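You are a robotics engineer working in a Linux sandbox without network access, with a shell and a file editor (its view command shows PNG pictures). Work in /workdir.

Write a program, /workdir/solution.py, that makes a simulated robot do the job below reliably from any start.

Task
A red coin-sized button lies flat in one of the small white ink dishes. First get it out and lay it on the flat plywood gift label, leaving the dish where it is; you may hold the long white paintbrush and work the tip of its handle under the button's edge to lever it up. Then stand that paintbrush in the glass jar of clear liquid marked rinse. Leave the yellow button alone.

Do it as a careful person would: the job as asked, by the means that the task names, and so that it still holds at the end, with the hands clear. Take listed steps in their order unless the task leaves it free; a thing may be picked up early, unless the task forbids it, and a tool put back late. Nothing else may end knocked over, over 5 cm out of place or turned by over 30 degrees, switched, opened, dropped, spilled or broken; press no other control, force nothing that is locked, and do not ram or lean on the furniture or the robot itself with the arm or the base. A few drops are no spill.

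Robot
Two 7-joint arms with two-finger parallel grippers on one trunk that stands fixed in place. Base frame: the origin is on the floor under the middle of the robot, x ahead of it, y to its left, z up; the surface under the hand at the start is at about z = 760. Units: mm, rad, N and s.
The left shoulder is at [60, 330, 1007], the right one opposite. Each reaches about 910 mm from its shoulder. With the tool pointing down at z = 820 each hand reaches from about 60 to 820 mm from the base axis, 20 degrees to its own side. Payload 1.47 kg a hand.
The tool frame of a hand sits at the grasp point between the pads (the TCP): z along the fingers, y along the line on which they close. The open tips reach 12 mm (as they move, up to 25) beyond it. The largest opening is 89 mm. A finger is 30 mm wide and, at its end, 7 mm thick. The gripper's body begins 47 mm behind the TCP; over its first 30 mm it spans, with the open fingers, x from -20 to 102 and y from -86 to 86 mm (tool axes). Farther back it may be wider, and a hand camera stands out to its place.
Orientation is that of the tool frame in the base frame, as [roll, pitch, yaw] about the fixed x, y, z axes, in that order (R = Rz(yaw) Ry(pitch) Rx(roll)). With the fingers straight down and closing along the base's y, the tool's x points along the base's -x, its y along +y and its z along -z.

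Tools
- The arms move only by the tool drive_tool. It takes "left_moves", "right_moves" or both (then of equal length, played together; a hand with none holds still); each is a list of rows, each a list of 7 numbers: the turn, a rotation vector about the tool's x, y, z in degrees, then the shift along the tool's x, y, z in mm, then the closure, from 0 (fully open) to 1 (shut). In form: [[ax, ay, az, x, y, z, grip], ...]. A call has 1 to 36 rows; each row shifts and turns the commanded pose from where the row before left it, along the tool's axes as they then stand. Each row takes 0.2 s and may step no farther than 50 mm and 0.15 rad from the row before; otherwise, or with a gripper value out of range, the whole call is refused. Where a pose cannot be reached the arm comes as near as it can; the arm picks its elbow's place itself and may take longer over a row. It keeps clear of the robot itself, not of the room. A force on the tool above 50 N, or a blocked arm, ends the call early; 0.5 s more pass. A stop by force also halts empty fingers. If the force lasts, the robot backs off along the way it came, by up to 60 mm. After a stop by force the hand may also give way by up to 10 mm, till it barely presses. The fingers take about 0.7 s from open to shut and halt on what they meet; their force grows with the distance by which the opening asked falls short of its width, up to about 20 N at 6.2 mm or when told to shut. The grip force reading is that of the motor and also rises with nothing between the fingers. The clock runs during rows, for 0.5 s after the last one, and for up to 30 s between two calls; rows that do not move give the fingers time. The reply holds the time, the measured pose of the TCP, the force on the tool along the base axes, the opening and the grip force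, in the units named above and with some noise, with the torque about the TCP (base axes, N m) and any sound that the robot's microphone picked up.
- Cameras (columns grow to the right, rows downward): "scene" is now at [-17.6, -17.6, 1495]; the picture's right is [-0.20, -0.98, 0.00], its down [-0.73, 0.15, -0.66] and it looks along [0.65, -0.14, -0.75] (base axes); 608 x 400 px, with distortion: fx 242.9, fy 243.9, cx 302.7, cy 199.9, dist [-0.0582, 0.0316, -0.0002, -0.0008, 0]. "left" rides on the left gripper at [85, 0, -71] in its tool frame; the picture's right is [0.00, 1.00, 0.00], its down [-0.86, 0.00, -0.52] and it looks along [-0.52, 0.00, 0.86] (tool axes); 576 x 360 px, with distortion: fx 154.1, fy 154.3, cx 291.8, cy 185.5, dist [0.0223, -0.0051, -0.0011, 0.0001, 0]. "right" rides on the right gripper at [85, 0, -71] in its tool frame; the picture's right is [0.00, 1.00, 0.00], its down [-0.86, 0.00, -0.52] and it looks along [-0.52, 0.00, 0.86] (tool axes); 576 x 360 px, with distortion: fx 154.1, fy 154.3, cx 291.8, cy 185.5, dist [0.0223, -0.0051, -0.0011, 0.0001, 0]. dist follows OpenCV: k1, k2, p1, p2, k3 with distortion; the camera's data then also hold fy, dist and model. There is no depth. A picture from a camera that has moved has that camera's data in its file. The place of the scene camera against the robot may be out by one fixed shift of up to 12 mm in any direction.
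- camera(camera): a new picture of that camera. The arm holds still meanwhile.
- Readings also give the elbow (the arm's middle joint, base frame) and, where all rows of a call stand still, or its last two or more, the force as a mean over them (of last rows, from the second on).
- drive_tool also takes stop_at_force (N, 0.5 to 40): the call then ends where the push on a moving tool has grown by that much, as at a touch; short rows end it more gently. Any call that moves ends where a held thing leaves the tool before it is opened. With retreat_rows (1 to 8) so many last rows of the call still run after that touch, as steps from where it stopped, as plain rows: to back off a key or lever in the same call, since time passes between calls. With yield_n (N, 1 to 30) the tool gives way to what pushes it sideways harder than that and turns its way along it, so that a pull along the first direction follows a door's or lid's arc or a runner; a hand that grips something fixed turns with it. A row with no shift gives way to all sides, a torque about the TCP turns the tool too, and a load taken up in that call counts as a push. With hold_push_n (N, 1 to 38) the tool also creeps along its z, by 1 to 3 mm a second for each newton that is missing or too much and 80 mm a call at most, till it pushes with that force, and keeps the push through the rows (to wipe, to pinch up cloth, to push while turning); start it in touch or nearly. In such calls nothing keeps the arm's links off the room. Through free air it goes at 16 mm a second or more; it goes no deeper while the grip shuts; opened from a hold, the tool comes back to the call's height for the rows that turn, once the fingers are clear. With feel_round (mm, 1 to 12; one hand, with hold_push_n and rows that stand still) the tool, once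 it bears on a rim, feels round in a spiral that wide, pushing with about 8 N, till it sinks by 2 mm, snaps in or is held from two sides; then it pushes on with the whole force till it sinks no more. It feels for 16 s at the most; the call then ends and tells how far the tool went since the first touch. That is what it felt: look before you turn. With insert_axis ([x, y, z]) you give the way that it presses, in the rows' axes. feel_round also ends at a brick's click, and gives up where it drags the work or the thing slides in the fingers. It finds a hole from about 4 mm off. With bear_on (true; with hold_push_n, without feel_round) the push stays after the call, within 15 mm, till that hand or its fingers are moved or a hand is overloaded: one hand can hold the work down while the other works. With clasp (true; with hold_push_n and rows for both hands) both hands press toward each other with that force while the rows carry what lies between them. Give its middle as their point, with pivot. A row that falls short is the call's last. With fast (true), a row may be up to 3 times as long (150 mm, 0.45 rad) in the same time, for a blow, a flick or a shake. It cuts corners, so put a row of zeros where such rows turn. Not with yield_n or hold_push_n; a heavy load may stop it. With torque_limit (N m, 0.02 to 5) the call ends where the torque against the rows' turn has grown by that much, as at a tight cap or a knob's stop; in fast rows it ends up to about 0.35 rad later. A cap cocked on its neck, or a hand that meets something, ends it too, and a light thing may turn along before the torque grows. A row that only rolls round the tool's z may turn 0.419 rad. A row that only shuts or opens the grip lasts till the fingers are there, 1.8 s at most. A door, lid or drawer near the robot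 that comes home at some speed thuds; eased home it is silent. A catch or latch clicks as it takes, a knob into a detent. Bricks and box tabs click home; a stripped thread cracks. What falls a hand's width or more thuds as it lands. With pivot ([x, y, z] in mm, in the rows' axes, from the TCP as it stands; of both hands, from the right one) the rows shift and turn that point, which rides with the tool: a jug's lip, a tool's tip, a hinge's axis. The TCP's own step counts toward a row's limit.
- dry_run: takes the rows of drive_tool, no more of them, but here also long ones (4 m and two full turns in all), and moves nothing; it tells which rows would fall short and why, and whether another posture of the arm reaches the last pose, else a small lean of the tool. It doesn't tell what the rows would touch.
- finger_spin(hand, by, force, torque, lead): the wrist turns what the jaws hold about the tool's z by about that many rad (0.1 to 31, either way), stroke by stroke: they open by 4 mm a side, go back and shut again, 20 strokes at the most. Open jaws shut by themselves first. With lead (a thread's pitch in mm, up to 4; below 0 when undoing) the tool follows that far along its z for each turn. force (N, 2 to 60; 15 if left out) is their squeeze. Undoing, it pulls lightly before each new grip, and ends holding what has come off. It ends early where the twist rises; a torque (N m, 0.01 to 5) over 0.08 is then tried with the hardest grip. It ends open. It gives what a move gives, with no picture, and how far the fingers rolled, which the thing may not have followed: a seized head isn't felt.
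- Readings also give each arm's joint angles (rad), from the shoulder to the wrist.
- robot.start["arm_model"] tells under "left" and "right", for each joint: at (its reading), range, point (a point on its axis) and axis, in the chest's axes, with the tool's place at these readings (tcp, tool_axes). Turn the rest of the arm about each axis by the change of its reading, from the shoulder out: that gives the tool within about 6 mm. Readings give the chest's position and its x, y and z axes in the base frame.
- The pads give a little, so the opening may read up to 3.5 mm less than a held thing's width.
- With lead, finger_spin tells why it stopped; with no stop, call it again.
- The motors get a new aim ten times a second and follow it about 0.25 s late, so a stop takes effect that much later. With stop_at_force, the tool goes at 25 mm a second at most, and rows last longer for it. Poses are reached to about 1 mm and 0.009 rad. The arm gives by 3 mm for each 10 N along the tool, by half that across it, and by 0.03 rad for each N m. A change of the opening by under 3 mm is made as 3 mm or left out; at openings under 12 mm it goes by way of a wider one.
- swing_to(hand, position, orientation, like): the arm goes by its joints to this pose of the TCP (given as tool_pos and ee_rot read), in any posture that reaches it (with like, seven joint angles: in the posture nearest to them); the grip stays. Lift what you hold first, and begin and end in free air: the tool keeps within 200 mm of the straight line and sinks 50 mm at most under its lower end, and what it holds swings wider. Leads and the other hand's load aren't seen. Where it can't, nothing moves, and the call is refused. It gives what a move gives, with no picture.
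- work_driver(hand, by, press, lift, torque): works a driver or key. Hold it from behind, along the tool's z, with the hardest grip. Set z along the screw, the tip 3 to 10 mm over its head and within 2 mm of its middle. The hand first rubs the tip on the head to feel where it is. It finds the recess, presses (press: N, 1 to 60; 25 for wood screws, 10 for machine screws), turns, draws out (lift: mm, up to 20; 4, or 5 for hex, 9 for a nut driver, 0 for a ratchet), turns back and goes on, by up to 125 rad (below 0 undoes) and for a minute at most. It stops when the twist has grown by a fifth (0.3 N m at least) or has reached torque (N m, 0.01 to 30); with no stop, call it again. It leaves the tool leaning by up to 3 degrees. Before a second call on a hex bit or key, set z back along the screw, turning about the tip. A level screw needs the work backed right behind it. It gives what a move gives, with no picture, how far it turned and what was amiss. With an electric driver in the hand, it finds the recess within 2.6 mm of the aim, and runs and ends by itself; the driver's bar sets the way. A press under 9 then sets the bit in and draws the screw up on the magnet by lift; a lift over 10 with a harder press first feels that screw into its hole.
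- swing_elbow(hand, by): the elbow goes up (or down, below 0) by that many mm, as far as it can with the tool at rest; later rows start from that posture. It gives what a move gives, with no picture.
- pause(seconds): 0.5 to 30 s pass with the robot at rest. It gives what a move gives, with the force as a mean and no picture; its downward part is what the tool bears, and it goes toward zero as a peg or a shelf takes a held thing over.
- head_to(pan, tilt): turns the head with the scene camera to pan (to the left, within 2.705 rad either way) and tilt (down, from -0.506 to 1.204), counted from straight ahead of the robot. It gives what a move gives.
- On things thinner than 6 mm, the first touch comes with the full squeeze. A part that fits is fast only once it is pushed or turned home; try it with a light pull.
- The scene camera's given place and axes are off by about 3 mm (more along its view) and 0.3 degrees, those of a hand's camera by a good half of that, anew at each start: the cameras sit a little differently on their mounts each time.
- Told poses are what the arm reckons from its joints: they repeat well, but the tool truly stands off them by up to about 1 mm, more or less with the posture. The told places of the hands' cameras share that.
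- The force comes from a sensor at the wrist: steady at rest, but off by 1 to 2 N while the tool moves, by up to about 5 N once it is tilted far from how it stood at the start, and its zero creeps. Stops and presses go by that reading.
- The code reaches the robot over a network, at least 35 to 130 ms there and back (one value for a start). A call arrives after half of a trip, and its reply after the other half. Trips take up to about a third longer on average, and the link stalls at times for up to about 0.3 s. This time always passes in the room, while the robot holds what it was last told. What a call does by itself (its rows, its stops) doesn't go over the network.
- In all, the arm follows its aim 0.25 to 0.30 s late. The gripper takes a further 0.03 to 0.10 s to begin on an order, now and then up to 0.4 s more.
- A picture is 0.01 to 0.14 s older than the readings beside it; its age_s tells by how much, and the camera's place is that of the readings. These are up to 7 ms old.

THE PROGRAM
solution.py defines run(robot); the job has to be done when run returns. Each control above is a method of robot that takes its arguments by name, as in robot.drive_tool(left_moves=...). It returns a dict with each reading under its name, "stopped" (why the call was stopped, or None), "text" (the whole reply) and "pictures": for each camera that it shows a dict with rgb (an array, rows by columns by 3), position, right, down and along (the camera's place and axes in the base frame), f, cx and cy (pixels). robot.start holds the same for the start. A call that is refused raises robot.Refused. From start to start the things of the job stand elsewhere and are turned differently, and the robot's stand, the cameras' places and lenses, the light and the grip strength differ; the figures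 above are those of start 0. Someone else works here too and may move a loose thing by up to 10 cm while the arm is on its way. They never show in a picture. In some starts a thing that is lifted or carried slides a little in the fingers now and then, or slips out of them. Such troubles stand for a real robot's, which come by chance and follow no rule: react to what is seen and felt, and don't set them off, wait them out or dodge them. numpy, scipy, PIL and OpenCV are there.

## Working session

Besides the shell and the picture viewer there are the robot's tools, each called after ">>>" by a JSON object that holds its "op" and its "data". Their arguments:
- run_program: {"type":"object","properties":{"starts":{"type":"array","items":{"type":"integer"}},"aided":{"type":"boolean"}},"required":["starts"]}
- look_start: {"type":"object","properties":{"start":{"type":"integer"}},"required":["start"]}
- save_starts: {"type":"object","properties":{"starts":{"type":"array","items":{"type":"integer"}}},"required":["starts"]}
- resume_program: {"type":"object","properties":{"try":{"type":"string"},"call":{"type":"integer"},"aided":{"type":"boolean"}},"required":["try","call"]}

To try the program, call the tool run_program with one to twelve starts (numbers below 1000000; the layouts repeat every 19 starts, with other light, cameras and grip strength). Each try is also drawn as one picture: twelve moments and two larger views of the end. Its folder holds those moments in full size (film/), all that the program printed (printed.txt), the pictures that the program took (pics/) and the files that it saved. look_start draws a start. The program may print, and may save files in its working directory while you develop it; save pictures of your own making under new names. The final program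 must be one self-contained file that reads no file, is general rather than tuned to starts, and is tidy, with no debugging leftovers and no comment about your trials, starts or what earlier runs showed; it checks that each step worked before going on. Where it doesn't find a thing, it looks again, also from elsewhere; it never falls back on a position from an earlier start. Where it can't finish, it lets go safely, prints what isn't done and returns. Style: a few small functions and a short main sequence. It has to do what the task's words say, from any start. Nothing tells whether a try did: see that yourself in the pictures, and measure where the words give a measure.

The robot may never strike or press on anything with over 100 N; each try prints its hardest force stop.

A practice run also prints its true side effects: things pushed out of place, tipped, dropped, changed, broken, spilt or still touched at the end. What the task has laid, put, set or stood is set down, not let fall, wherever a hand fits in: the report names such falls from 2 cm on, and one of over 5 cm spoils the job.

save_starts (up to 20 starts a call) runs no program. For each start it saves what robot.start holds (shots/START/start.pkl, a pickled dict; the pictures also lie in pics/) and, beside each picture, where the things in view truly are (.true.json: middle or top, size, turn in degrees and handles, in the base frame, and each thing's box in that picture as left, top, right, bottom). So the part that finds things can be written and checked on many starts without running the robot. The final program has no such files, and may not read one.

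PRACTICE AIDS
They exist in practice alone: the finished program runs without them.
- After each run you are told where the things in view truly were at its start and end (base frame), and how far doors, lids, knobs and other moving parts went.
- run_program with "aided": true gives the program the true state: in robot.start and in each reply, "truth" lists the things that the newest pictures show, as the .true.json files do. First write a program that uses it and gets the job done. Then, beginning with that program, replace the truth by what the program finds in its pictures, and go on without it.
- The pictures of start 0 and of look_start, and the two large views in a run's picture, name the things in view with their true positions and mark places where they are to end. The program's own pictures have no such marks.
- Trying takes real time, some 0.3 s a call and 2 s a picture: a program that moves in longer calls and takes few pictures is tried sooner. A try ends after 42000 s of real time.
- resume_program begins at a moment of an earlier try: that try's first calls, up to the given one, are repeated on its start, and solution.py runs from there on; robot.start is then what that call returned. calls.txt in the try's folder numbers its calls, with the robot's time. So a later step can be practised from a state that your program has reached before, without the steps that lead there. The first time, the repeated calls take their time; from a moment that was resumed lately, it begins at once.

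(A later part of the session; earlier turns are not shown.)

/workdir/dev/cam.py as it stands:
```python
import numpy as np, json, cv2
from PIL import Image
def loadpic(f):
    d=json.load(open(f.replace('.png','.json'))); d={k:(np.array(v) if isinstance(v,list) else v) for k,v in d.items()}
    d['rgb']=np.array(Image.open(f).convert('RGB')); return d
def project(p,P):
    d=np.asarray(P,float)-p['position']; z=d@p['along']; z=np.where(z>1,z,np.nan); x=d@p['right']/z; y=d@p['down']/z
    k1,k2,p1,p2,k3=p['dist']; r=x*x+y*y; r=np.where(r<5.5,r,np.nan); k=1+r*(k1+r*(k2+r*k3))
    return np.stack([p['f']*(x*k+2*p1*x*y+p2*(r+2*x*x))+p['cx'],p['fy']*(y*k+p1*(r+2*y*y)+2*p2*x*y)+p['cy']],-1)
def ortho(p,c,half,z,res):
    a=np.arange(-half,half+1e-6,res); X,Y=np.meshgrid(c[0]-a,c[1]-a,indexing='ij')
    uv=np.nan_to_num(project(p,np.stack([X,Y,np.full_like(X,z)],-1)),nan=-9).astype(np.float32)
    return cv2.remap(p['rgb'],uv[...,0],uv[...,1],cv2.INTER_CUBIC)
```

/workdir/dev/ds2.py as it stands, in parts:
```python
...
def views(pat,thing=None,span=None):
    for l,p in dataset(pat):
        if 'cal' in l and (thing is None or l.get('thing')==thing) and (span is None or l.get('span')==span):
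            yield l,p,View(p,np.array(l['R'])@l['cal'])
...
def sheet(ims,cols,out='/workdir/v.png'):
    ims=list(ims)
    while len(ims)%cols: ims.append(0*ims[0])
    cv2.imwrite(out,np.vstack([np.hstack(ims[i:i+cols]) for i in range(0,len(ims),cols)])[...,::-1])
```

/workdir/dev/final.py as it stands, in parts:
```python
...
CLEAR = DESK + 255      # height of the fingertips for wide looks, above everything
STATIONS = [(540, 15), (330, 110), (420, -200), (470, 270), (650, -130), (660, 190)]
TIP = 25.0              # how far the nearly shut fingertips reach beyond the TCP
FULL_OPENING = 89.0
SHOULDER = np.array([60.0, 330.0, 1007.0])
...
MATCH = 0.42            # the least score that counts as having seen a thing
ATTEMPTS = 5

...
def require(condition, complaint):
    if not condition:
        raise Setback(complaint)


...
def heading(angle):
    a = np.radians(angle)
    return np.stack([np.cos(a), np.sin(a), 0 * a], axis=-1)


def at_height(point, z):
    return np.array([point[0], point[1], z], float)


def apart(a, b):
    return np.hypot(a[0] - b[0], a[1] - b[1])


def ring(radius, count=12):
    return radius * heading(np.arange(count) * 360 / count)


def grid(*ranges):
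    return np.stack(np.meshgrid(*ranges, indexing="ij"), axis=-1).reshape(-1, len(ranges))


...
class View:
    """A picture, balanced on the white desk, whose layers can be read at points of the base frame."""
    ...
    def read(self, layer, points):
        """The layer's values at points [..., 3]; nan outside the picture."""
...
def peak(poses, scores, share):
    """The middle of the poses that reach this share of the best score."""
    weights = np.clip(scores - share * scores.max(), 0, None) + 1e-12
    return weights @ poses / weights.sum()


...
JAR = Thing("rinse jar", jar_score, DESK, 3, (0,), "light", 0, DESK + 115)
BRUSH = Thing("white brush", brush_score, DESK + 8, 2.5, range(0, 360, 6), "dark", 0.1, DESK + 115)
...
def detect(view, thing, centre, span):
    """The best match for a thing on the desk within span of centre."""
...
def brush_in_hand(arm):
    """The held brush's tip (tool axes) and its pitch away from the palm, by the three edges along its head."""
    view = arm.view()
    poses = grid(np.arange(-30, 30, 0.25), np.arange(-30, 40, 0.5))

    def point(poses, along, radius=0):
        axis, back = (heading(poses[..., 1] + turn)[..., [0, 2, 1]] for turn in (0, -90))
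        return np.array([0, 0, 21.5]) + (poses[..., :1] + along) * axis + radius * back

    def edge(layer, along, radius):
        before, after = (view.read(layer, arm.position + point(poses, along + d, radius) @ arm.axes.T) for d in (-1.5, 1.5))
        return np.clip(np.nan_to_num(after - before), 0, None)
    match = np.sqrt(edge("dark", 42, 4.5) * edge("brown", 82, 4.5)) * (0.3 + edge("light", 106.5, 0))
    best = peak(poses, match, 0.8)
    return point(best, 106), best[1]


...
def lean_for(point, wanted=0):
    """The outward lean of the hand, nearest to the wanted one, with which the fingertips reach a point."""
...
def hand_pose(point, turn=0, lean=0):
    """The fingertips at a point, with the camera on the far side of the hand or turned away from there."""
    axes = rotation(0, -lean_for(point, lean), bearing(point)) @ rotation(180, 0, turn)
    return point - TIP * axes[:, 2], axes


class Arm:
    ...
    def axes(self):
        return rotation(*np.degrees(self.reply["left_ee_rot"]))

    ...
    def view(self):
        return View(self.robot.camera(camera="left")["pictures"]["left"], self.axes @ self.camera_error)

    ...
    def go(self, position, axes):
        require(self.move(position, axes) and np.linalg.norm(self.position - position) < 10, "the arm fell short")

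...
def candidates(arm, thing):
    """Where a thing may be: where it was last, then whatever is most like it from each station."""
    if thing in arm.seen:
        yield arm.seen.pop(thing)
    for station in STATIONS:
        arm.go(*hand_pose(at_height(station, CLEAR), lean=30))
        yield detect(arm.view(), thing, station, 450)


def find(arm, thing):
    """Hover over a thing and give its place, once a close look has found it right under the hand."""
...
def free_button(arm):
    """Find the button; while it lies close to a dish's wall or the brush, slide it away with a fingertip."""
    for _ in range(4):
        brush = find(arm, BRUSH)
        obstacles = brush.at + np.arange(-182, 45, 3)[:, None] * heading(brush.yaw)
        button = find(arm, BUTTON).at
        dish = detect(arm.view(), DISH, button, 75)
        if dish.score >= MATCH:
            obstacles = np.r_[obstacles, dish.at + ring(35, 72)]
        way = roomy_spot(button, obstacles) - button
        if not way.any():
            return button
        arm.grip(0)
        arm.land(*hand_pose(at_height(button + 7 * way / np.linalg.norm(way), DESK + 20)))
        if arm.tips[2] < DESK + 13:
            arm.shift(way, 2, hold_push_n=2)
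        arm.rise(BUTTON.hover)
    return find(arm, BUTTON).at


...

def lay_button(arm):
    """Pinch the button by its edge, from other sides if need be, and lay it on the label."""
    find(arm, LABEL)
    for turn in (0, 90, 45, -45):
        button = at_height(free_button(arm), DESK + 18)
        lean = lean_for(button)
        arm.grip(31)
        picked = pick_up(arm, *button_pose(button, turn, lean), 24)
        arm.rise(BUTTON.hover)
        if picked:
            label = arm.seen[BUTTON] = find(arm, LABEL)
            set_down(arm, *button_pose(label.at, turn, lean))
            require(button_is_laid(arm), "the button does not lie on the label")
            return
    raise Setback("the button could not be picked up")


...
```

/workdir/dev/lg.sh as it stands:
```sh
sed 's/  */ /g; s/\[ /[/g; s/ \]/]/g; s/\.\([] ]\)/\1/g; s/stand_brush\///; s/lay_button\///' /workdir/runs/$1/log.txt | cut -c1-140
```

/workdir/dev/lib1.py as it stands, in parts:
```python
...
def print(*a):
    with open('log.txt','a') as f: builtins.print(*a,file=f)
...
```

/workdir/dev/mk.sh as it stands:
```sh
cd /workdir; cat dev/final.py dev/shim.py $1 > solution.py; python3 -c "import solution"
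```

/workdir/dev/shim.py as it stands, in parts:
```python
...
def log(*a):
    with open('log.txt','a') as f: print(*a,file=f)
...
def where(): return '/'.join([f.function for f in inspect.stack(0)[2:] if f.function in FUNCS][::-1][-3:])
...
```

```bash
cd /workdir && for r in 008_start3 009_start3 009_start7 010_start4 010_start7; do echo == $r; sh dev/lg.sh $r | grep -B1 -A2 -E "left the tool" | cut -c1-110; done; ls runs/010_start3; cat runs/010_start3/printed.txt | head -20
```

```text
== 008_start3
 T btn([741, 88, 860], -90, 0)
23 40.3 find [368.2 88.5 884.5] [-180 0 -39] w 21.7 0.0 F [0 -0.1 -0.3] stopped in row 14 (left hand): the hel
 T btn([402, 74, 762], 44, 180)
== 009_start3
 T btn([745, 87, 840], -90, 0)
23 35.4 find [596.8 86.9 864.2] [180 -3 -27] w 22.0 0.0 F [0.2 -0.3 -0.3] stopped in row 6 (left hand): the he
 T btn([626, 78, 764], -101, 0)
24 37.3 withdraw/rise [596.9 87.1 1039.9] [180 -3 -27] w 21.7 0.1 F [0.2 -0.2 -0.1] 
== 009_start7
 T btn([699, 135, 781], -90, 0)
24 39.8 pick_up/rise [699.8 134.6 865.6] [180 0 -17] w 18.7 0.1 F [-0.1 0.2 0] stopped in row 3 (left hand): t
 T btn([710, 149, 768], -129, 0)
25 42.4 withdraw/rise [687.7 138.5 1039.1] [180 0 -17] w 22.1 0.0 F [0.2 0.1 0.1] 
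== 010_start4
== 010_start7
 T btn([699, 135, 781], -90, 0)
27 45.9 rise [699.9 135 864.1] [180 0 -17] w 21.6 0.0 F [0 -0.1 -0.2] stopped in row 2 (left hand): the held t
 T btn([708, 143, 768], -18, 0)
28 48.0 withdraw/rise [687.6 138.7 1040.1] [180 0 -17] w 21.6 0.0 F [0 -0.1 0.4] 
--
 T btn([697, 134, 841], -17, 0)
63 99.8 find [436.8 168.5 864.1] [-180 0 -25] w 21.6 0.1 F [-0.3 0.3 0] stopped in row 10 (left hand): the hel
 T btn([475, 156, 762], -57, 180)
64 101.7 withdraw/rise [436.5 168.6 1039.8] [-180 0 -25] w 21.6 0.1 F [0.1 -0.1 -0.2] 
calls.txt
film
film.png
log.txt
looks.json
pics
printed.txt
solution.py
Setback: the held thing slipped out.
Setback: the held thing slipped out.
```

```bash
cd /workdir && cat dev/ds2.py dev/ev2.py; cat dev/data.py | head -40
```

```text
from data import *
from final import *
np.set_printoptions(precision=1,suppress=True,linewidth=220)
def views(pat,thing=None,span=None):
    for l,p in dataset(pat):
        if 'cal' in l and (thing is None or l.get('thing')==thing) and (span is None or l.get('span')==span):
            yield l,p,View(p,np.array(l['R'])@l['cal'])
def orth(p,v,c,half=50,z=766,res=.4):
    from cam import ortho
    q=dict(p); q['position']=v.origin
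    return ortho(q,c,half,z,res)
def sheet(ims,cols,out='/workdir/v.png'):
    ims=list(ims)
    while len(ims)%cols: ims.append(0*ims[0])
    cv2.imwrite(out,np.vstack([np.hstack(ims[i:i+cols]) for i in range(0,len(ims),cols)])[...,::-1])
from ds2 import *
import final as F, evf
def allviews(n,span):
    for l,p,v in views('0*',n,span): yield l,v
    tags={('jar',130):['jar','jar_held'],('brush',130):['brush','brush_hover'],('label',130):['label','label_held'],('btn',130):['btn_far','btn','btn_hover']}.get((n,span),['wide'])
    for l,p in dataset('005*',tags): yield l,evf.Fake(l,p).v
def stats(n,thing,span,data=None):
    S=[];E=[];Fa=[];N=[];seen={}
    for l,v in data or allviews(n,span):
        key=l['name'].split('/')[0]; seen[key]=seen.get(key,0)+1
        if seen[key]>5: continue
        g,y=evf.true(l,n); s=detect(v,thing,g+[2,1,0],12); S.append(s.score); E.append(np.hypot(*(s.at-g)[:2])); N.append(l['name'])
        far=thing._replace(score=lambda view,at,ax:np.where(np.hypot(*(at-g)[:,:2].T)>40,thing.score(view,at,ax),-1))
        f=detect(v,far,g if span<200 else (540,15),span); Fa.append((round(f.score,2),*np.array(f.at[:2]).astype(int).tolist()))
    o=np.argsort(S); S=np.array(S); E=np.array(E)
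    print(n,span,len(S),'low',[(N[i],round(float(S[i]),2)) for i in o[:4]],'q25/med',np.percentile(S,[25,50]).round(2).tolist(),'err',np.percentile(E[S>.45],[50,90,100]),'false',[tuple(map(float,f)) for f in sorted(Fa)[-3:]])
if __name__=='__main__':
    def mk(q,qr,div):
        def jar_score(view, at, axis):
            rim, beyond = (view.read("glass", at[:, None] + ring(r, 24) + 65 * UP) for r in (31.3, 37))
            liquid, around = (view.read("glass", at[:, None] + ring(r) + 28 * UP) for r in (25, 52))
            return np.clip(rank(rim - beyond, qr) / div,0,None)*np.clip((rank(liquid, q) - rank(around, 0.6)) / 0.03,0,1)
        return JAR._replace(score=jar_score)
    for span in (130,450):
        D=list(allviews('jar',span))
        stats('jar',JAR,span,D)
        for a in ((.4,.4,.02),(.5,.3,.015),(.5,.4,.02)): print(a,end=' '); stats('jar',mk(*a),span,D)
import glob,json,os,numpy as np
from cam import loadpic
def dataset(pat='*',tags=None):
    for d in sorted(glob.glob('/workdir/runs/'+pat)):
        if not os.path.exists(d+'/looks.json'): continue
        L=json.load(open(d+'/looks.json')); P=sorted(glob.glob(d+'/pics/*left.png' if 'cal' in L[0] else d+'/pics/*.png'))[-len(L):]
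        for l,p in zip(L,P):
            if tags is None or l['tag'] in tags:
                l['file']=p; l['name']=os.path.basename(d)+'/'+os.path.basename(p)[:3]; yield l,loadpic(p)
```

View /workdir/start0/pics/000_scene.png

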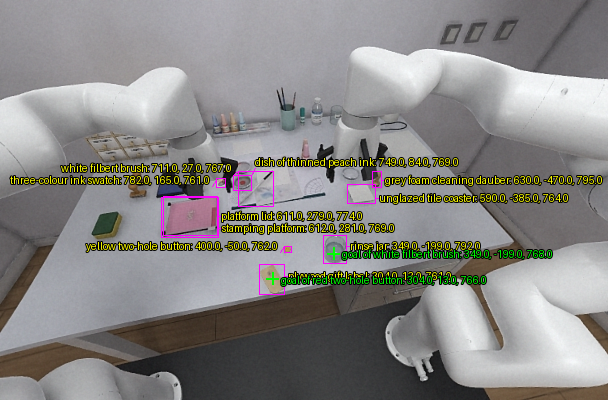

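```bash
cd /workdir/dev && cat > cov0.py <<'E'
from ds2 import *
ims=[]
V=[(l,p) for l,p,v in views('010_start7') if l.get('span')==450]
print([(l['n'],l['w'],l['thing']) for l,p in V])
ims=[V[0][1]['rgb'],V[1][1]['rgb'],V[-6][1]['rgb'],V[-5][1]['rgb']]
sheet(ims,2)
E
python3 cov0.py
```

```text
[(3, 88.8, 'label'), (5, 88.8, 'label'), (9, 88.8, 'brush'), (13, 88.8, 'btn'), (66, 21.6, 'label'), (68, 21.6, 'label'), (70, 21.6, 'label'), (72, 21.6, 'label'), (74, 21.6, 'label'), (76, 21.6, 'label'), (78, 21.6, 'label'), (80, 21.6, 'label'), (82, 21.6, 'label'), (84, 21.6, 'label'), (86, 21.6, 'label'), (88, 21.6, 'label'), (91, 21.6, 'label'), (93, 21.6, 'label'), (95, 21.6, 'label'), (97, 21.6, 'label'), (99, 21.6, 'label'), (101, 21.6, 'label')]
```

View /workdir/v.png

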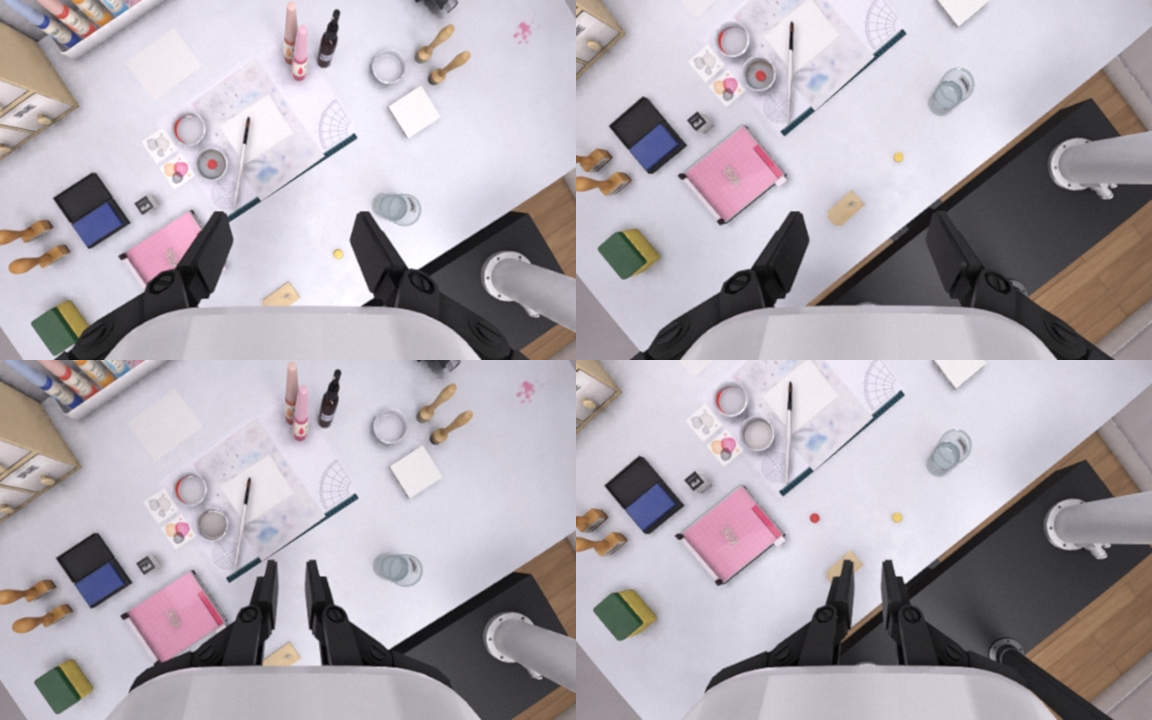

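```bash
cd /workdir/dev && cat > cov.py <<'E'
from ds2 import *
import itertools
l,p,v=next(views('010_start7'))
masks=[]
for polys in ([[(215,207),(238,215),(232,262),(200,305),(60,360),(70,325),(140,288),(185,262)],[(352,212),(372,208),(400,262),(440,288),(510,325),(525,360),(380,305),(358,262)]],
              [[(262,196),(320,196),(338,245),(385,292),(440,308),(150,308),(200,292),(245,245)]]):
    m=np.ones((360,576),np.float32)
    for q in polys+[[(50,360),(110,318),(170,300),(410,300),(470,318),(535,360)]]: cv2.fillPoly(m,[np.array(q)],0)
    masks.append(m)
M=masks[0]*masks[1]
G=grid(np.arange(260,861,15),np.arange(-450,451,15),[763.])
def cover(st,R=58,far=380):
    pos,ax=hand_pose(at_height(st,CLEAR),lean=st[2])
    c=dict(p); c['position']=pos+ax@[85,0,-71]; c['right']=ax@[0,1,0]; c['down']=ax@[-.86,0,-.52]; c['along']=ax@[-.52,0,.86]
    w=View(c); w.layers['m']=M
    vis=np.nan_to_num(w.read('m',G[:,None]+np.r_[ring(R,16),ring(R/2,8)])).min(axis=1)>.5
    return vis&(np.hypot(*(G-w.origin)[:,:2].T)<far)
def show(S):
    n=sum(cover(s).astype(int) for s in S).reshape(41,61)
    for r in range(40,-1,-2): print(260+15*r,''.join(str(k) if k else '.' for k in n[r,::-1]))
if __name__=='__main__':
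    show([(540,15,30),(430,130,0),(420,-200,0),(470,290,0),(650,-130,30),(660,190,30)])
    show([(540,15,30),(400,60,0),(440,-200,0),(440,260,0),(680,-130,15),(680,190,15)])
E
python3 cov.py
```

```text
860 1111111111111112223333333333333333333333322221111111111111111
830 1111111111111222233333333333333333333333332222221111111111111
800 1111111111122222333333333333333333334433332222222211111111111
770 1111111112222222333333322222222334444444333222222222111111111
740 1111111122222222232222222222222343333444433222222222211111111
710 11.1111122111111112222222222233333333333443222222222221111111
680 ..11112222211111111111111222333333333333334422222222222111111
650 .11111222222221......1111133333333333333333222222222222111111
620 222223322211111111....1..111222223333333333222222222222111111
590 2222222222222222222222111221111222333333333222332222222211111
560 2222222222222222222222223322222222444333332222222222222211111
530 2222222222222222222222222222332222234333322222222212222211111
500 2222222222222222222222222222333332233333222222222222222111111
470 2222222222222222222222222222233333333232222222222222322111111
440 222222222222222222222222222222222233222221222222222333211111.
410 11112222222222222222222222222222222122222223222222233322111..
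380 111111122211112222222222222222222211112222233333222332222....
350 11...............122222222222222211111122223333322222211111..
320 ...................11222222222221111111122233332221111111111.
290 ........................1112221111111111113332221111111111111
260 .........................111111111111111113322111111111111111
860 111111111111111223333333333333333333332222222111111111111....
830 11111111111112222333333333333333333333333332222211111111111..
800 1111111111122222333333333333333333444433333322222211111111111
770 1111111112222222333332222222233444444444333322222222111111111
740 1111111122223222222222222222233443344444433322222222211111111
710 1111111222233333222222222222333333333344444322222222221111111
680 1111112223333333332222222223333333333333344422222222222111111
650 ......1222222211111112222333333333333333333233222222222111111
620 1....112221111111111112.1222333333333333333223322222222111111
590 1111112222221111111111112322222333333333332223332222222211111
560 1111122222222222222222111222111112333333322222223322222211111
530 1111122222222222222222222222333221223333222222222232222211111
500 1111122222222222222222222222233332333442222222222223322111111
470 111112222222222222222222222223323334323222222222222333211111.
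440 1111121222222222222222222222222222223321112222222233332211...
410 111111111122222222222222222222222222232221122222223333221....
380 1111111111122221222222222222222222222222222222222233311111...
350 1111.....111111111112222222222222222211122233322222111111111.
320 11................1111122222222222221111122333333211111111111
290 ....................11111222222222111111113333332221111111111
260 ....................11111.12222211111111113333222221111111111
```

```bash
cd /workdir/dev && cat > cov2.py <<'E'
from cov import *
C={}
for x in range(300,701,40):
  for y in range(-300,381,40):
    if apart((x,y),SHOULDER)<300: continue
    for lean in (0,15,30):
        try:
            if lean_for(at_height((x,y),CLEAR),lean)==lean: C[x,y,lean]=cover((x,y,lean))
        except Setback: pass
W=((abs(G[:,1])<400)&(G[:,0]>280)&(G[:,0]<830))*np.where((G[:,0]<620)&(abs(G[:,1])<350),2,1)
S=[(540,15,30)]; 
def val(S):
    n=sum(C.get(s,None) if s in C else cover(s) for s in S[1:])+c0
    return (W*(np.minimum(n,1)*10+np.minimum(n,2))).sum()
c0=cover(S[0]).astype(int)
for k in range(5): S.append(max(C,key=lambda s:val(S+[s])))
for it in range(2):
  for k in range(1,6): S[k]=max(C,key=lambda s:val(S[:k]+[s]+S[k+1:]))
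print(S); show(S)
E
python3 cov2.py
```

```text
[(540, 15, 30), (340, 220, 15), (380, 300, 0), (380, -20, 30), (540, -140, 30), (460, 220, 30)]
860 ............1112221111111122222222222222222221111111111......
830 ......1111111222222222233222222222222222222222221111111111...
800 ..1111111112222222222333333333222222222222222222221111111111.
770 1111111112222222222233333333444443333322222222222222111111111
740 1111111122222222222333444444444444433333333322222222211111111
710 1111111222222222223444444444444444444333333333322222221111111
680 1211112222222222344444433333333344444433333333333222222111111
650 2222223222222222222223333333333333444443333333333332222111111
620 2222233333221222222222322222333333333334333333333333322111111
590 2222222222233333322222222222222333333333333333333333333211111
560 2222222222333333333333222222222222333333322333333333333311111
530 3232232222333322222222222332222222223333322223333333333321111
500 2222222222222222222333333343333322222333332222333333333221111
470 2222222222222222222222233333333444443333332222333333333222111
440 2222222222222222222222223333333334443333322222223333332222111
410 2222222222222222222222222222222333343333322222222233332222111
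380 2222222222222222222222222222222233333333322222222223322222111
350 1111222221222222222222222222222233322233221222222222222222111
320 1111111111111111222222222222222223222232221222222222222222111
290 11111111111111111111222222222222232222222222222211222222211..
260 1...............11111122222222221222211111222211122222222....
```

```bash
cd /workdir/dev && cat > j1.py <<'E'
from ds2 import *
ims=[]
for run in ('009_start10','009_start12','009_start16','009_start9','010_start3','010_start4','008_start6'):
    V=list(views(run))
    V=[x for x in V if 'thing' not in x[0] or x[0]['thing']=='jar' and x[0]['span']==130][-5:]
    out=[]
    for l,p,v in V:
        g=np.array(l['truth']['jar'][0],float); s=detect(v,JAR,g,130)
        out.append(f"{l['tag'][-8:]} {s.score:.2f} {(s.at-g)[:2]}")
    print(run,' | '.join(out))
    if run in ('009_start10','009_start16'): ims+=[V[-2][1]['rgb'],V[-1][1]['rgb']]
sheet(ims,2)
E
python3 j1.py
```

```text
009_start10 ush/find 1.54 [0.9 0. ] | _in_hand 1.59 [ 0.6 -0.1] | _in_hand 1.61 [ 0.7 -0. ] | _in_hand 0.03 [44.  5.] | nd_brush 1.47 [-0.5 -1.3]
009_start12 ush/find 1.37 [0.8 0.2] | _in_hand 1.67 [1.3 0.3] | _in_hand 1.75 [0.9 0.5] | _in_hand 0.02 [ 68. -19.] | nd_brush 0.98 [-2.5 -1.1]
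009_start16 ush/find 2.16 [0.3 0.6] | _in_hand 2.09 [-0.1  0.5] | _in_hand 2.14 [-0.1  0.6] | _in_hand 0.01 [ 37.2 -63.1] | nd_brush 1.57 [-0.4  0.1]
009_start9 ush/find 1.04 [1.7 0.7] | _in_hand 1.24 [1.3 0.6] | _in_hand 1.15 [1.5 0.6] | _in_hand 0.01 [67.2 27.3] | nd_brush 0.64 [-0.9 -0.4]
010_start3 find 1.30 [0.3 0.4] | _in_hand 1.44 [ 0.5 -0.2] | _in_hand 1.26 [0.1 0.3] | _in_hand 0.01 [18.5 80. ] |  1.20 [-2.3 -1.5]
010_start4 find 1.78 [-0.3  0.1] | _in_hand 1.79 [0.  0.4] | _in_hand 1.88 [-0.3  0. ] | _in_hand 0.01 [ 71. 107.] |  0.08 [17.8 54.5]
008_start6 ush/find 1.41 [ 0.6 -0.3] | _in_hand 1.43 [ 0.9 -0.4] | _in_hand 1.48 [ 0.9 -0.4] | _in_hand 0.03 [49.3 52.3] | nd_brush 0.51 [-1.6 -1.4]
```

View /workdir/v.png

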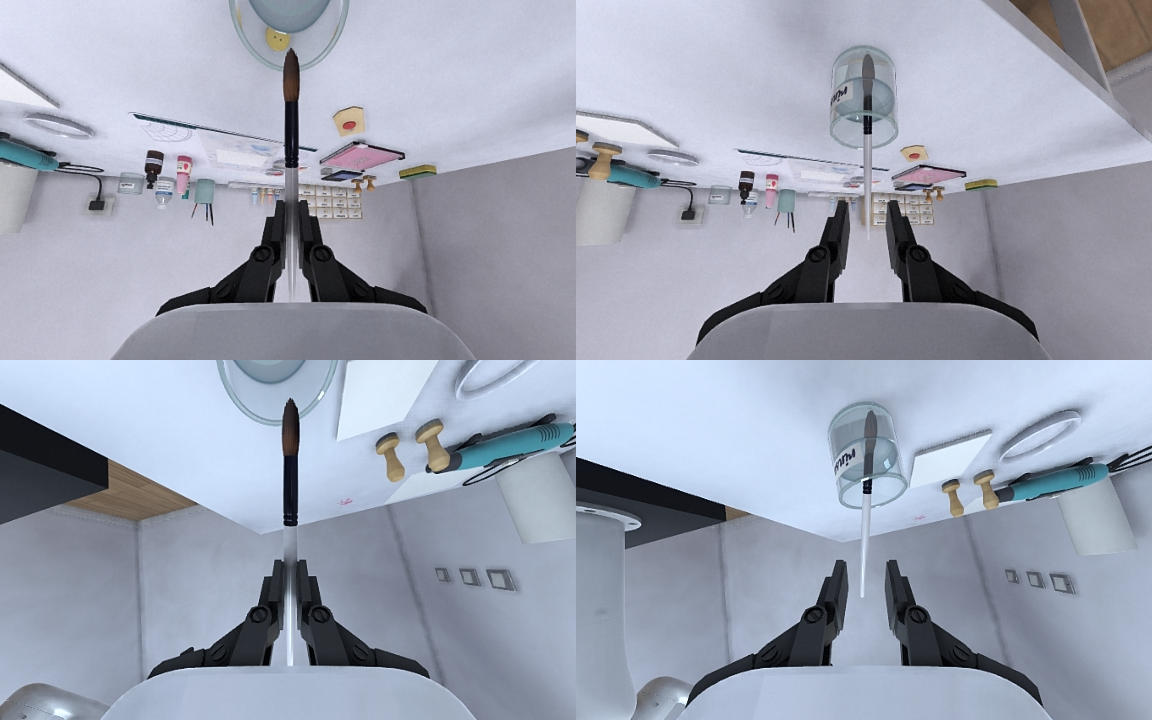

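```bash
cd /workdir && cat > dev/moves.py <<'E'
import re,glob,sys,numpy as np
for f in sorted(glob.glob('/workdir/runs/'+(sys.argv[1] if len(sys.argv)>1 else '*')+'/log.txt')):
    last={}; line=''; prev=''
    for s in open(f):
        if s.startswith('      T'):
            for n,x,y,z in re.findall(r'(\w+)\(\[(-?\d+), (-?\d+), (-?\d+)\]',s):
                p=np.array([x,y,z],float)
                m=re.search(r' w ([\d.]+) ([\d.]+)',line); held=m and float(m[2])>4
                if n in last and np.hypot(*(p-last[n])[:2])>12 and not (held and n in('btn','brush')) and last[n][2]<800:
                    print(f.split('/')[3],n,last[n],p,'|',re.sub(' +',' ',line)[:70].strip())
                last[n]=p
        elif s[0].isdigit(): line=s
E
python3 dev/moves.py | head -30; sh dev/lg.sh 008_start3 | sed -n 38,62p | cut -c1-100
```

```text
009_start7 btn [699. 135. 781.] [710. 149. 768.] | 24 39.8 lay_button/pick_up/rise [699.8 134.6 865.6] [180 0 -17] w 18.7
010_start3 btn [521.  70. 762.] [468.  90. 762.] | 47 69.2 pick_up/land [523.6 69.7 802. ] [-180 0 -29] w 30.8 0.2 F [ 0.
010_start7 btn [699. 135. 781.] [708. 143. 768.] | 27 45.9 rise [699.9 135. 864.1] [180 0 -17] w 21.6 0.0 F [ 0. -0.1 -0.
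```

```bash
cd /workdir && sh dev/lg.sh 008_start3 | grep -A30 "left the tool\|left hand" | cut -c1-100 | head -34; echo; sh dev/lg.sh 009_start3 | grep -v "^ SEE" | sed -n 28,70p | cut -c1-90
```

```text
23 40.3 find [368.2 88.5 884.5] [-180 0 -39] w 21.7 0.0 F [0 -0.1 -0.3] stopped in row 14 (left hand
 T btn([402, 74, 762], 44, 180)

 T btn([626, 78, 764], -101, 0)
24 37.3 withdraw/rise [596.9 87.1 1039.9] [180 -3 -27] w 21.7 0.1 F [0.2 -0.2 -0.1] 
25 40.1 button_is_laid/find [344.6 89 864.8] [180 0 -40] w 22.0 0.2 F [0.3 -0.3 0] 
27 43.6 button_is_laid/find [747.1 84.9 866.2] [-180 -4 -20] w 22.0 0.0 F [0.7 -0.5 0.4] 
29 46.4 button_is_laid/find/candidates [529.5 20.9 1035.5] [-180 -30 -33] w 22.0 0.0 F [0.
31 48.7 button_is_laid/find [624.2 79 863.8] [180 0 -24] w 21.7 0.0 F [0.2 0 0] 
33 49.8 grip [624.5 78.9 864.5] [180 0 -24] w 30.8 0.1 F [0.3 -0.3 -0.1] 
34 50.6 find [627.6 77.3 865.2] [180 0 -24] w 30.8 0.1 F [0.1 0 -0.2] 
36 51.5 pick_up [628.3 78.3 846.5] [-180 0 -24] w 30.8 0.0 F [0.4 -0.4 0] 
37 54.1 pick_up [627.9 77.7 801.1] [180 0 -24] w 30.8 0.1 F [0.5 -0.3 -0.1] 
38 57.7 pick_up/touch [627.4 77.4 793.3] [180 0 -24] w 30.8 0.0 F [0 -0.4 0.2] TOUCH
39 58.5 pick_up [627.4 77.3 794.2] [180 0 -24] w 30.8 0.0 F [0.2 -0.4 -0.3] 
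 T brush([711, 27, 768], 47, 89)
40 59.8 pick_up/grip [627.4 77.4 794.3] [180 0 -24] w 27.6 0.0 F [0.1 -0.3 -0.2] 
 T brush([711, 27, 767], 47, 89)
41 60.6 pick_up/grip [627.4 77.4 794.3] [180 0 -24] w 24.8 0.0 F [0.1 -0.3 -0.3] 
42 61.8 pick_up/touch [627.4 77.3 793.7] [180 0 -24] w 24.8 0.1 F [0.1 -0.2 0.1] TOUCH
 T brush([711, 27, 767], 47, 88)
43 63.1 pick_up/grip [627.4 77.3 793.8] [180 0 -24] w 22.0 0.1 F [-0.1 -0.3 0.3] 
44 63.9 pick_up/grip [627.4 77.3 793.8] [180 0 -24] w 18.9 0.0 F [0 -0.3 0.2] 
 T brush([711, 27, 767], 48, 88)
45 64.9 pick_up/grip [627.3 77.4 793.7] [180 0 -24] w 30.8 0.1 F [0 -0.4 0] 
 T brush([714, 30, 767], 47, 89)
46 66.5 pick_up/rise [627.3 77.7 807.4] [180 0 -24] w 30.8 0.0 F [0 0 -0.5] 
47 67.5 pick_up/rise [627.2 77 865.2] [180 0 -24] w 30.8 0.0 F [0.3 -0.2 -0.7] 
48 68.3 grip [627.6 77 865.3] [180 0 -24] w 30.8 0.1 F [0.3 -0.2 -0.4] 
49 69.1 find [627.2 78.2 865.1] [180 0 -24] w 30.8 0.0 F [0.3 0 -0.5] 
51 72.2 pick_up [628.1 77.3 845.7] [-180 0 67] w 30.8 0.1 F [-0.1 -0.3 -0.5] 
52 74.6 pick_up [628.5 79 800.8] [180 0 66] w 30.8 0.0 F [0.2 -0.4 -0.4] 
53 78.0 pick_up/touch [628.5 78.9 793.3] [180 0 66] w 30.8 0.1 F [0.1 -0.4 0.6] TOUCH
54 78.8 pick_up [628.5 79 794.1] [180 0 66] w 30.8 0.0 F [0.1 -0.3 -0.2] 
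 T brush([714, 30, 767], 48, 89)
55 80.1 pick_up/grip [628.5 79 794.2] [180 0 66] w 28.0 0.1 F [0 -0.4 -0.1] 
56 81.4 pick_up/grip [628.5 79 794.2] [180 0 66] w 24.8 0.1 F [0.1 -0.5 -0.2] 
57 82.6 pick_up/touch [628.5 79.3 793.7] [180 0 66] w 24.8 0.4 F [0.2 -0.7 0.2] TOUCH
 T brush([714, 31, 767], 47, 89)
58 83.4 pick_up/grip [628.4 79.3 793.7] [180 0 66] w 22.0 0.1 F [-0.1 -0.6 0] 
 T brush([714, 32, 767], 48, 89)
59 84.7 pick_up/grip [628.4 79.3 793.8] [180 0 66] w 18.9 0.1 F [-0.1 -0.3 -0.2] 
60 85.7 pick_up/grip [628.4 79.3 793.8] [180 0 66] w 30.8 0.0 F [0 -0.6 -0.2] 
 T brush([715, 31, 767], 48, 89)
61 87.3 pick_up/rise [628.2 78.6 807.6] [180 0 66] w 30.8 0.1 F [0 0 -0.5] 
62 88.3 pick_up/rise [628.6 79.6 864.6] [180 0 65] w 30.8 0.1 F [0.4 -0.2 -0.8] 
```

```bash
cd /workdir/dev && cat > b1.py <<'E'
from ds2 import *
def match(view,position,axes,lo,hi):
    poses = grid(np.arange(lo, hi, 0.25), np.arange(-30, 40, 0.5))
    def point(poses, along, radius=0):
        axis, back = (heading(poses[..., 1] + turn)[..., [0, 2, 1]] for turn in (0, -90))
        return np.array([0, 0, 21.5]) + (poses[..., :1] + along) * axis + radius * back
    def edge(layer, along, radius):
        before, after = (view.read(layer, position + point(poses, along + d, radius) @ axes.T) for d in (-1.5, 1.5))
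        return np.clip(np.nan_to_num(after - before), 0, None)
    m = np.sqrt(edge("dark", 42, 4.5) * edge("brown", 82, 4.5)) * (0.3 + edge("light", 106.5, 0))
    return m.max(),peak(poses,m,.8)
for run in sorted(glob.glob('/workdir/runs/0[01]*')):
    o=[]
    for l,p,v in views(os.path.basename(run)):
        if l['tag'].endswith('in_hand'):
            a=(v,np.array(l['pos']),np.array(l['R']))
            m,b=match(*a,-30,30); o.append(f"{m:.3f} {b} ({match(*a,-80,-20)[0]:.3f} {match(*a,20,80)[0]:.3f})")
    if o: print(run[-11:],' | '.join(o))
E
python3 b1.py
```

```text
008_start16 0.323 [0.1 6.6] (0.010 0.012)
/008_start6 0.342 [-1.3 -2.5] (0.010 0.025) | 0.348 [-1.3 -2.7] (0.009 0.022) | 0.231 [ 1.5 -8.5] (0.005 0.012)
009_start10 0.349 [-1.   9.2] (0.014 0.011) | 0.350 [-0.8  9.2] (0.014 0.012) | 0.267 [-0.6  9.8] (0.010 0.045)
009_start12 0.325 [-3.   2.3] (0.014 0.019) | 0.336 [-3.   2.2] (0.014 0.026) | 0.284 [-3.4  2.2] (0.012 0.022)
009_start16 0.337 [-0.   8.1] (0.010 0.009) | 0.332 [-0.2  8.4] (0.013 0.012) | 0.299 [-0.5  7.3] (0.008 0.010)
/009_start9 0.320 [-1.5 -0.6] (0.011 0.009) | 0.321 [-1.5 -1. ] (0.008 0.004) | 0.313 [-1.4 -0.7] (0.004 0.010)
/010_start3 0.334 [-1.2  2. ] (0.013 0.007) | 0.329 [-1.1  2. ] (0.011 0.007) | 0.295 [-1.4  2.4] (0.005 0.009)
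/010_start4 0.345 [-2. -2.] (0.015 0.016) | 0.332 [-1.9 -1.6] (0.016 0.036) | 0.333 [-2.2 -1.7] (0.010 0.009)
```

```bash
cd /workdir && python3 - <<'E'
p='dev/final.py'; s=open(p).read()
def rep(a,b):
    global s
    assert s.count(a)==1,a
    s=s.replace(a,b)
rep("STATIONS = [(540, 15), (330, 110), (420, -200), (470, 270), (650, -130), (660, 190)]\n",
    "STATIONS = [(540, 15, 30), (340, 220, 15), (380, -20, 30), (540, -140, 30), (460, 220, 30), (380, 300, 0)]  # x, y, lean\n")
rep("ATTEMPTS = 5","ATTEMPTS = 8")
rep("""        yield arm.seen.pop(thing)
    for station in STATIONS:
        arm.go(*hand_pose(at_height(station, CLEAR), lean=30))
        yield detect(arm.view(), thing, station, 450)
""","""        yield arm.seen[thing]
    for x, y, lean in STATIONS:
        arm.go(*hand_pose(np.array([x, y, CLEAR]), lean=lean))
        yield detect(arm.view(), thing, (x, y), 450)
""")
rep("""    best = peak(poses, match, 0.8)
""","""    require(match.max() > 0.1, "the brush sits badly in the hand")
    best = peak(poses, match, 0.8)
""")
rep('''    """Find the button; while it lies close to a dish's wall or the brush, slide it away with a fingertip."""
    for _ in range(4):
        brush = find(arm, BRUSH)
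        obstacles = brush.at + np.arange(-182, 45, 3)[:, None] * heading(brush.yaw)
''','''    """Find the button; while it lies close to a dish's wall, the jar or the brush, slide it away with a fingertip."""
    jar = find(arm, JAR)
    for _ in range(4):
        brush = find(arm, BRUSH)
        obstacles = np.r_[jar.at + ring(36, 72), brush.at + np.arange(-182, 45, 3)[:, None] * heading(brush.yaw)]
''')
rep("""        lay_button(arm)
    find(arm, JAR)
""","""        lay_button(arm)
""")
open(p,'w').write(s)
E
sh dev/mk.sh
```

```text
(no output)
```

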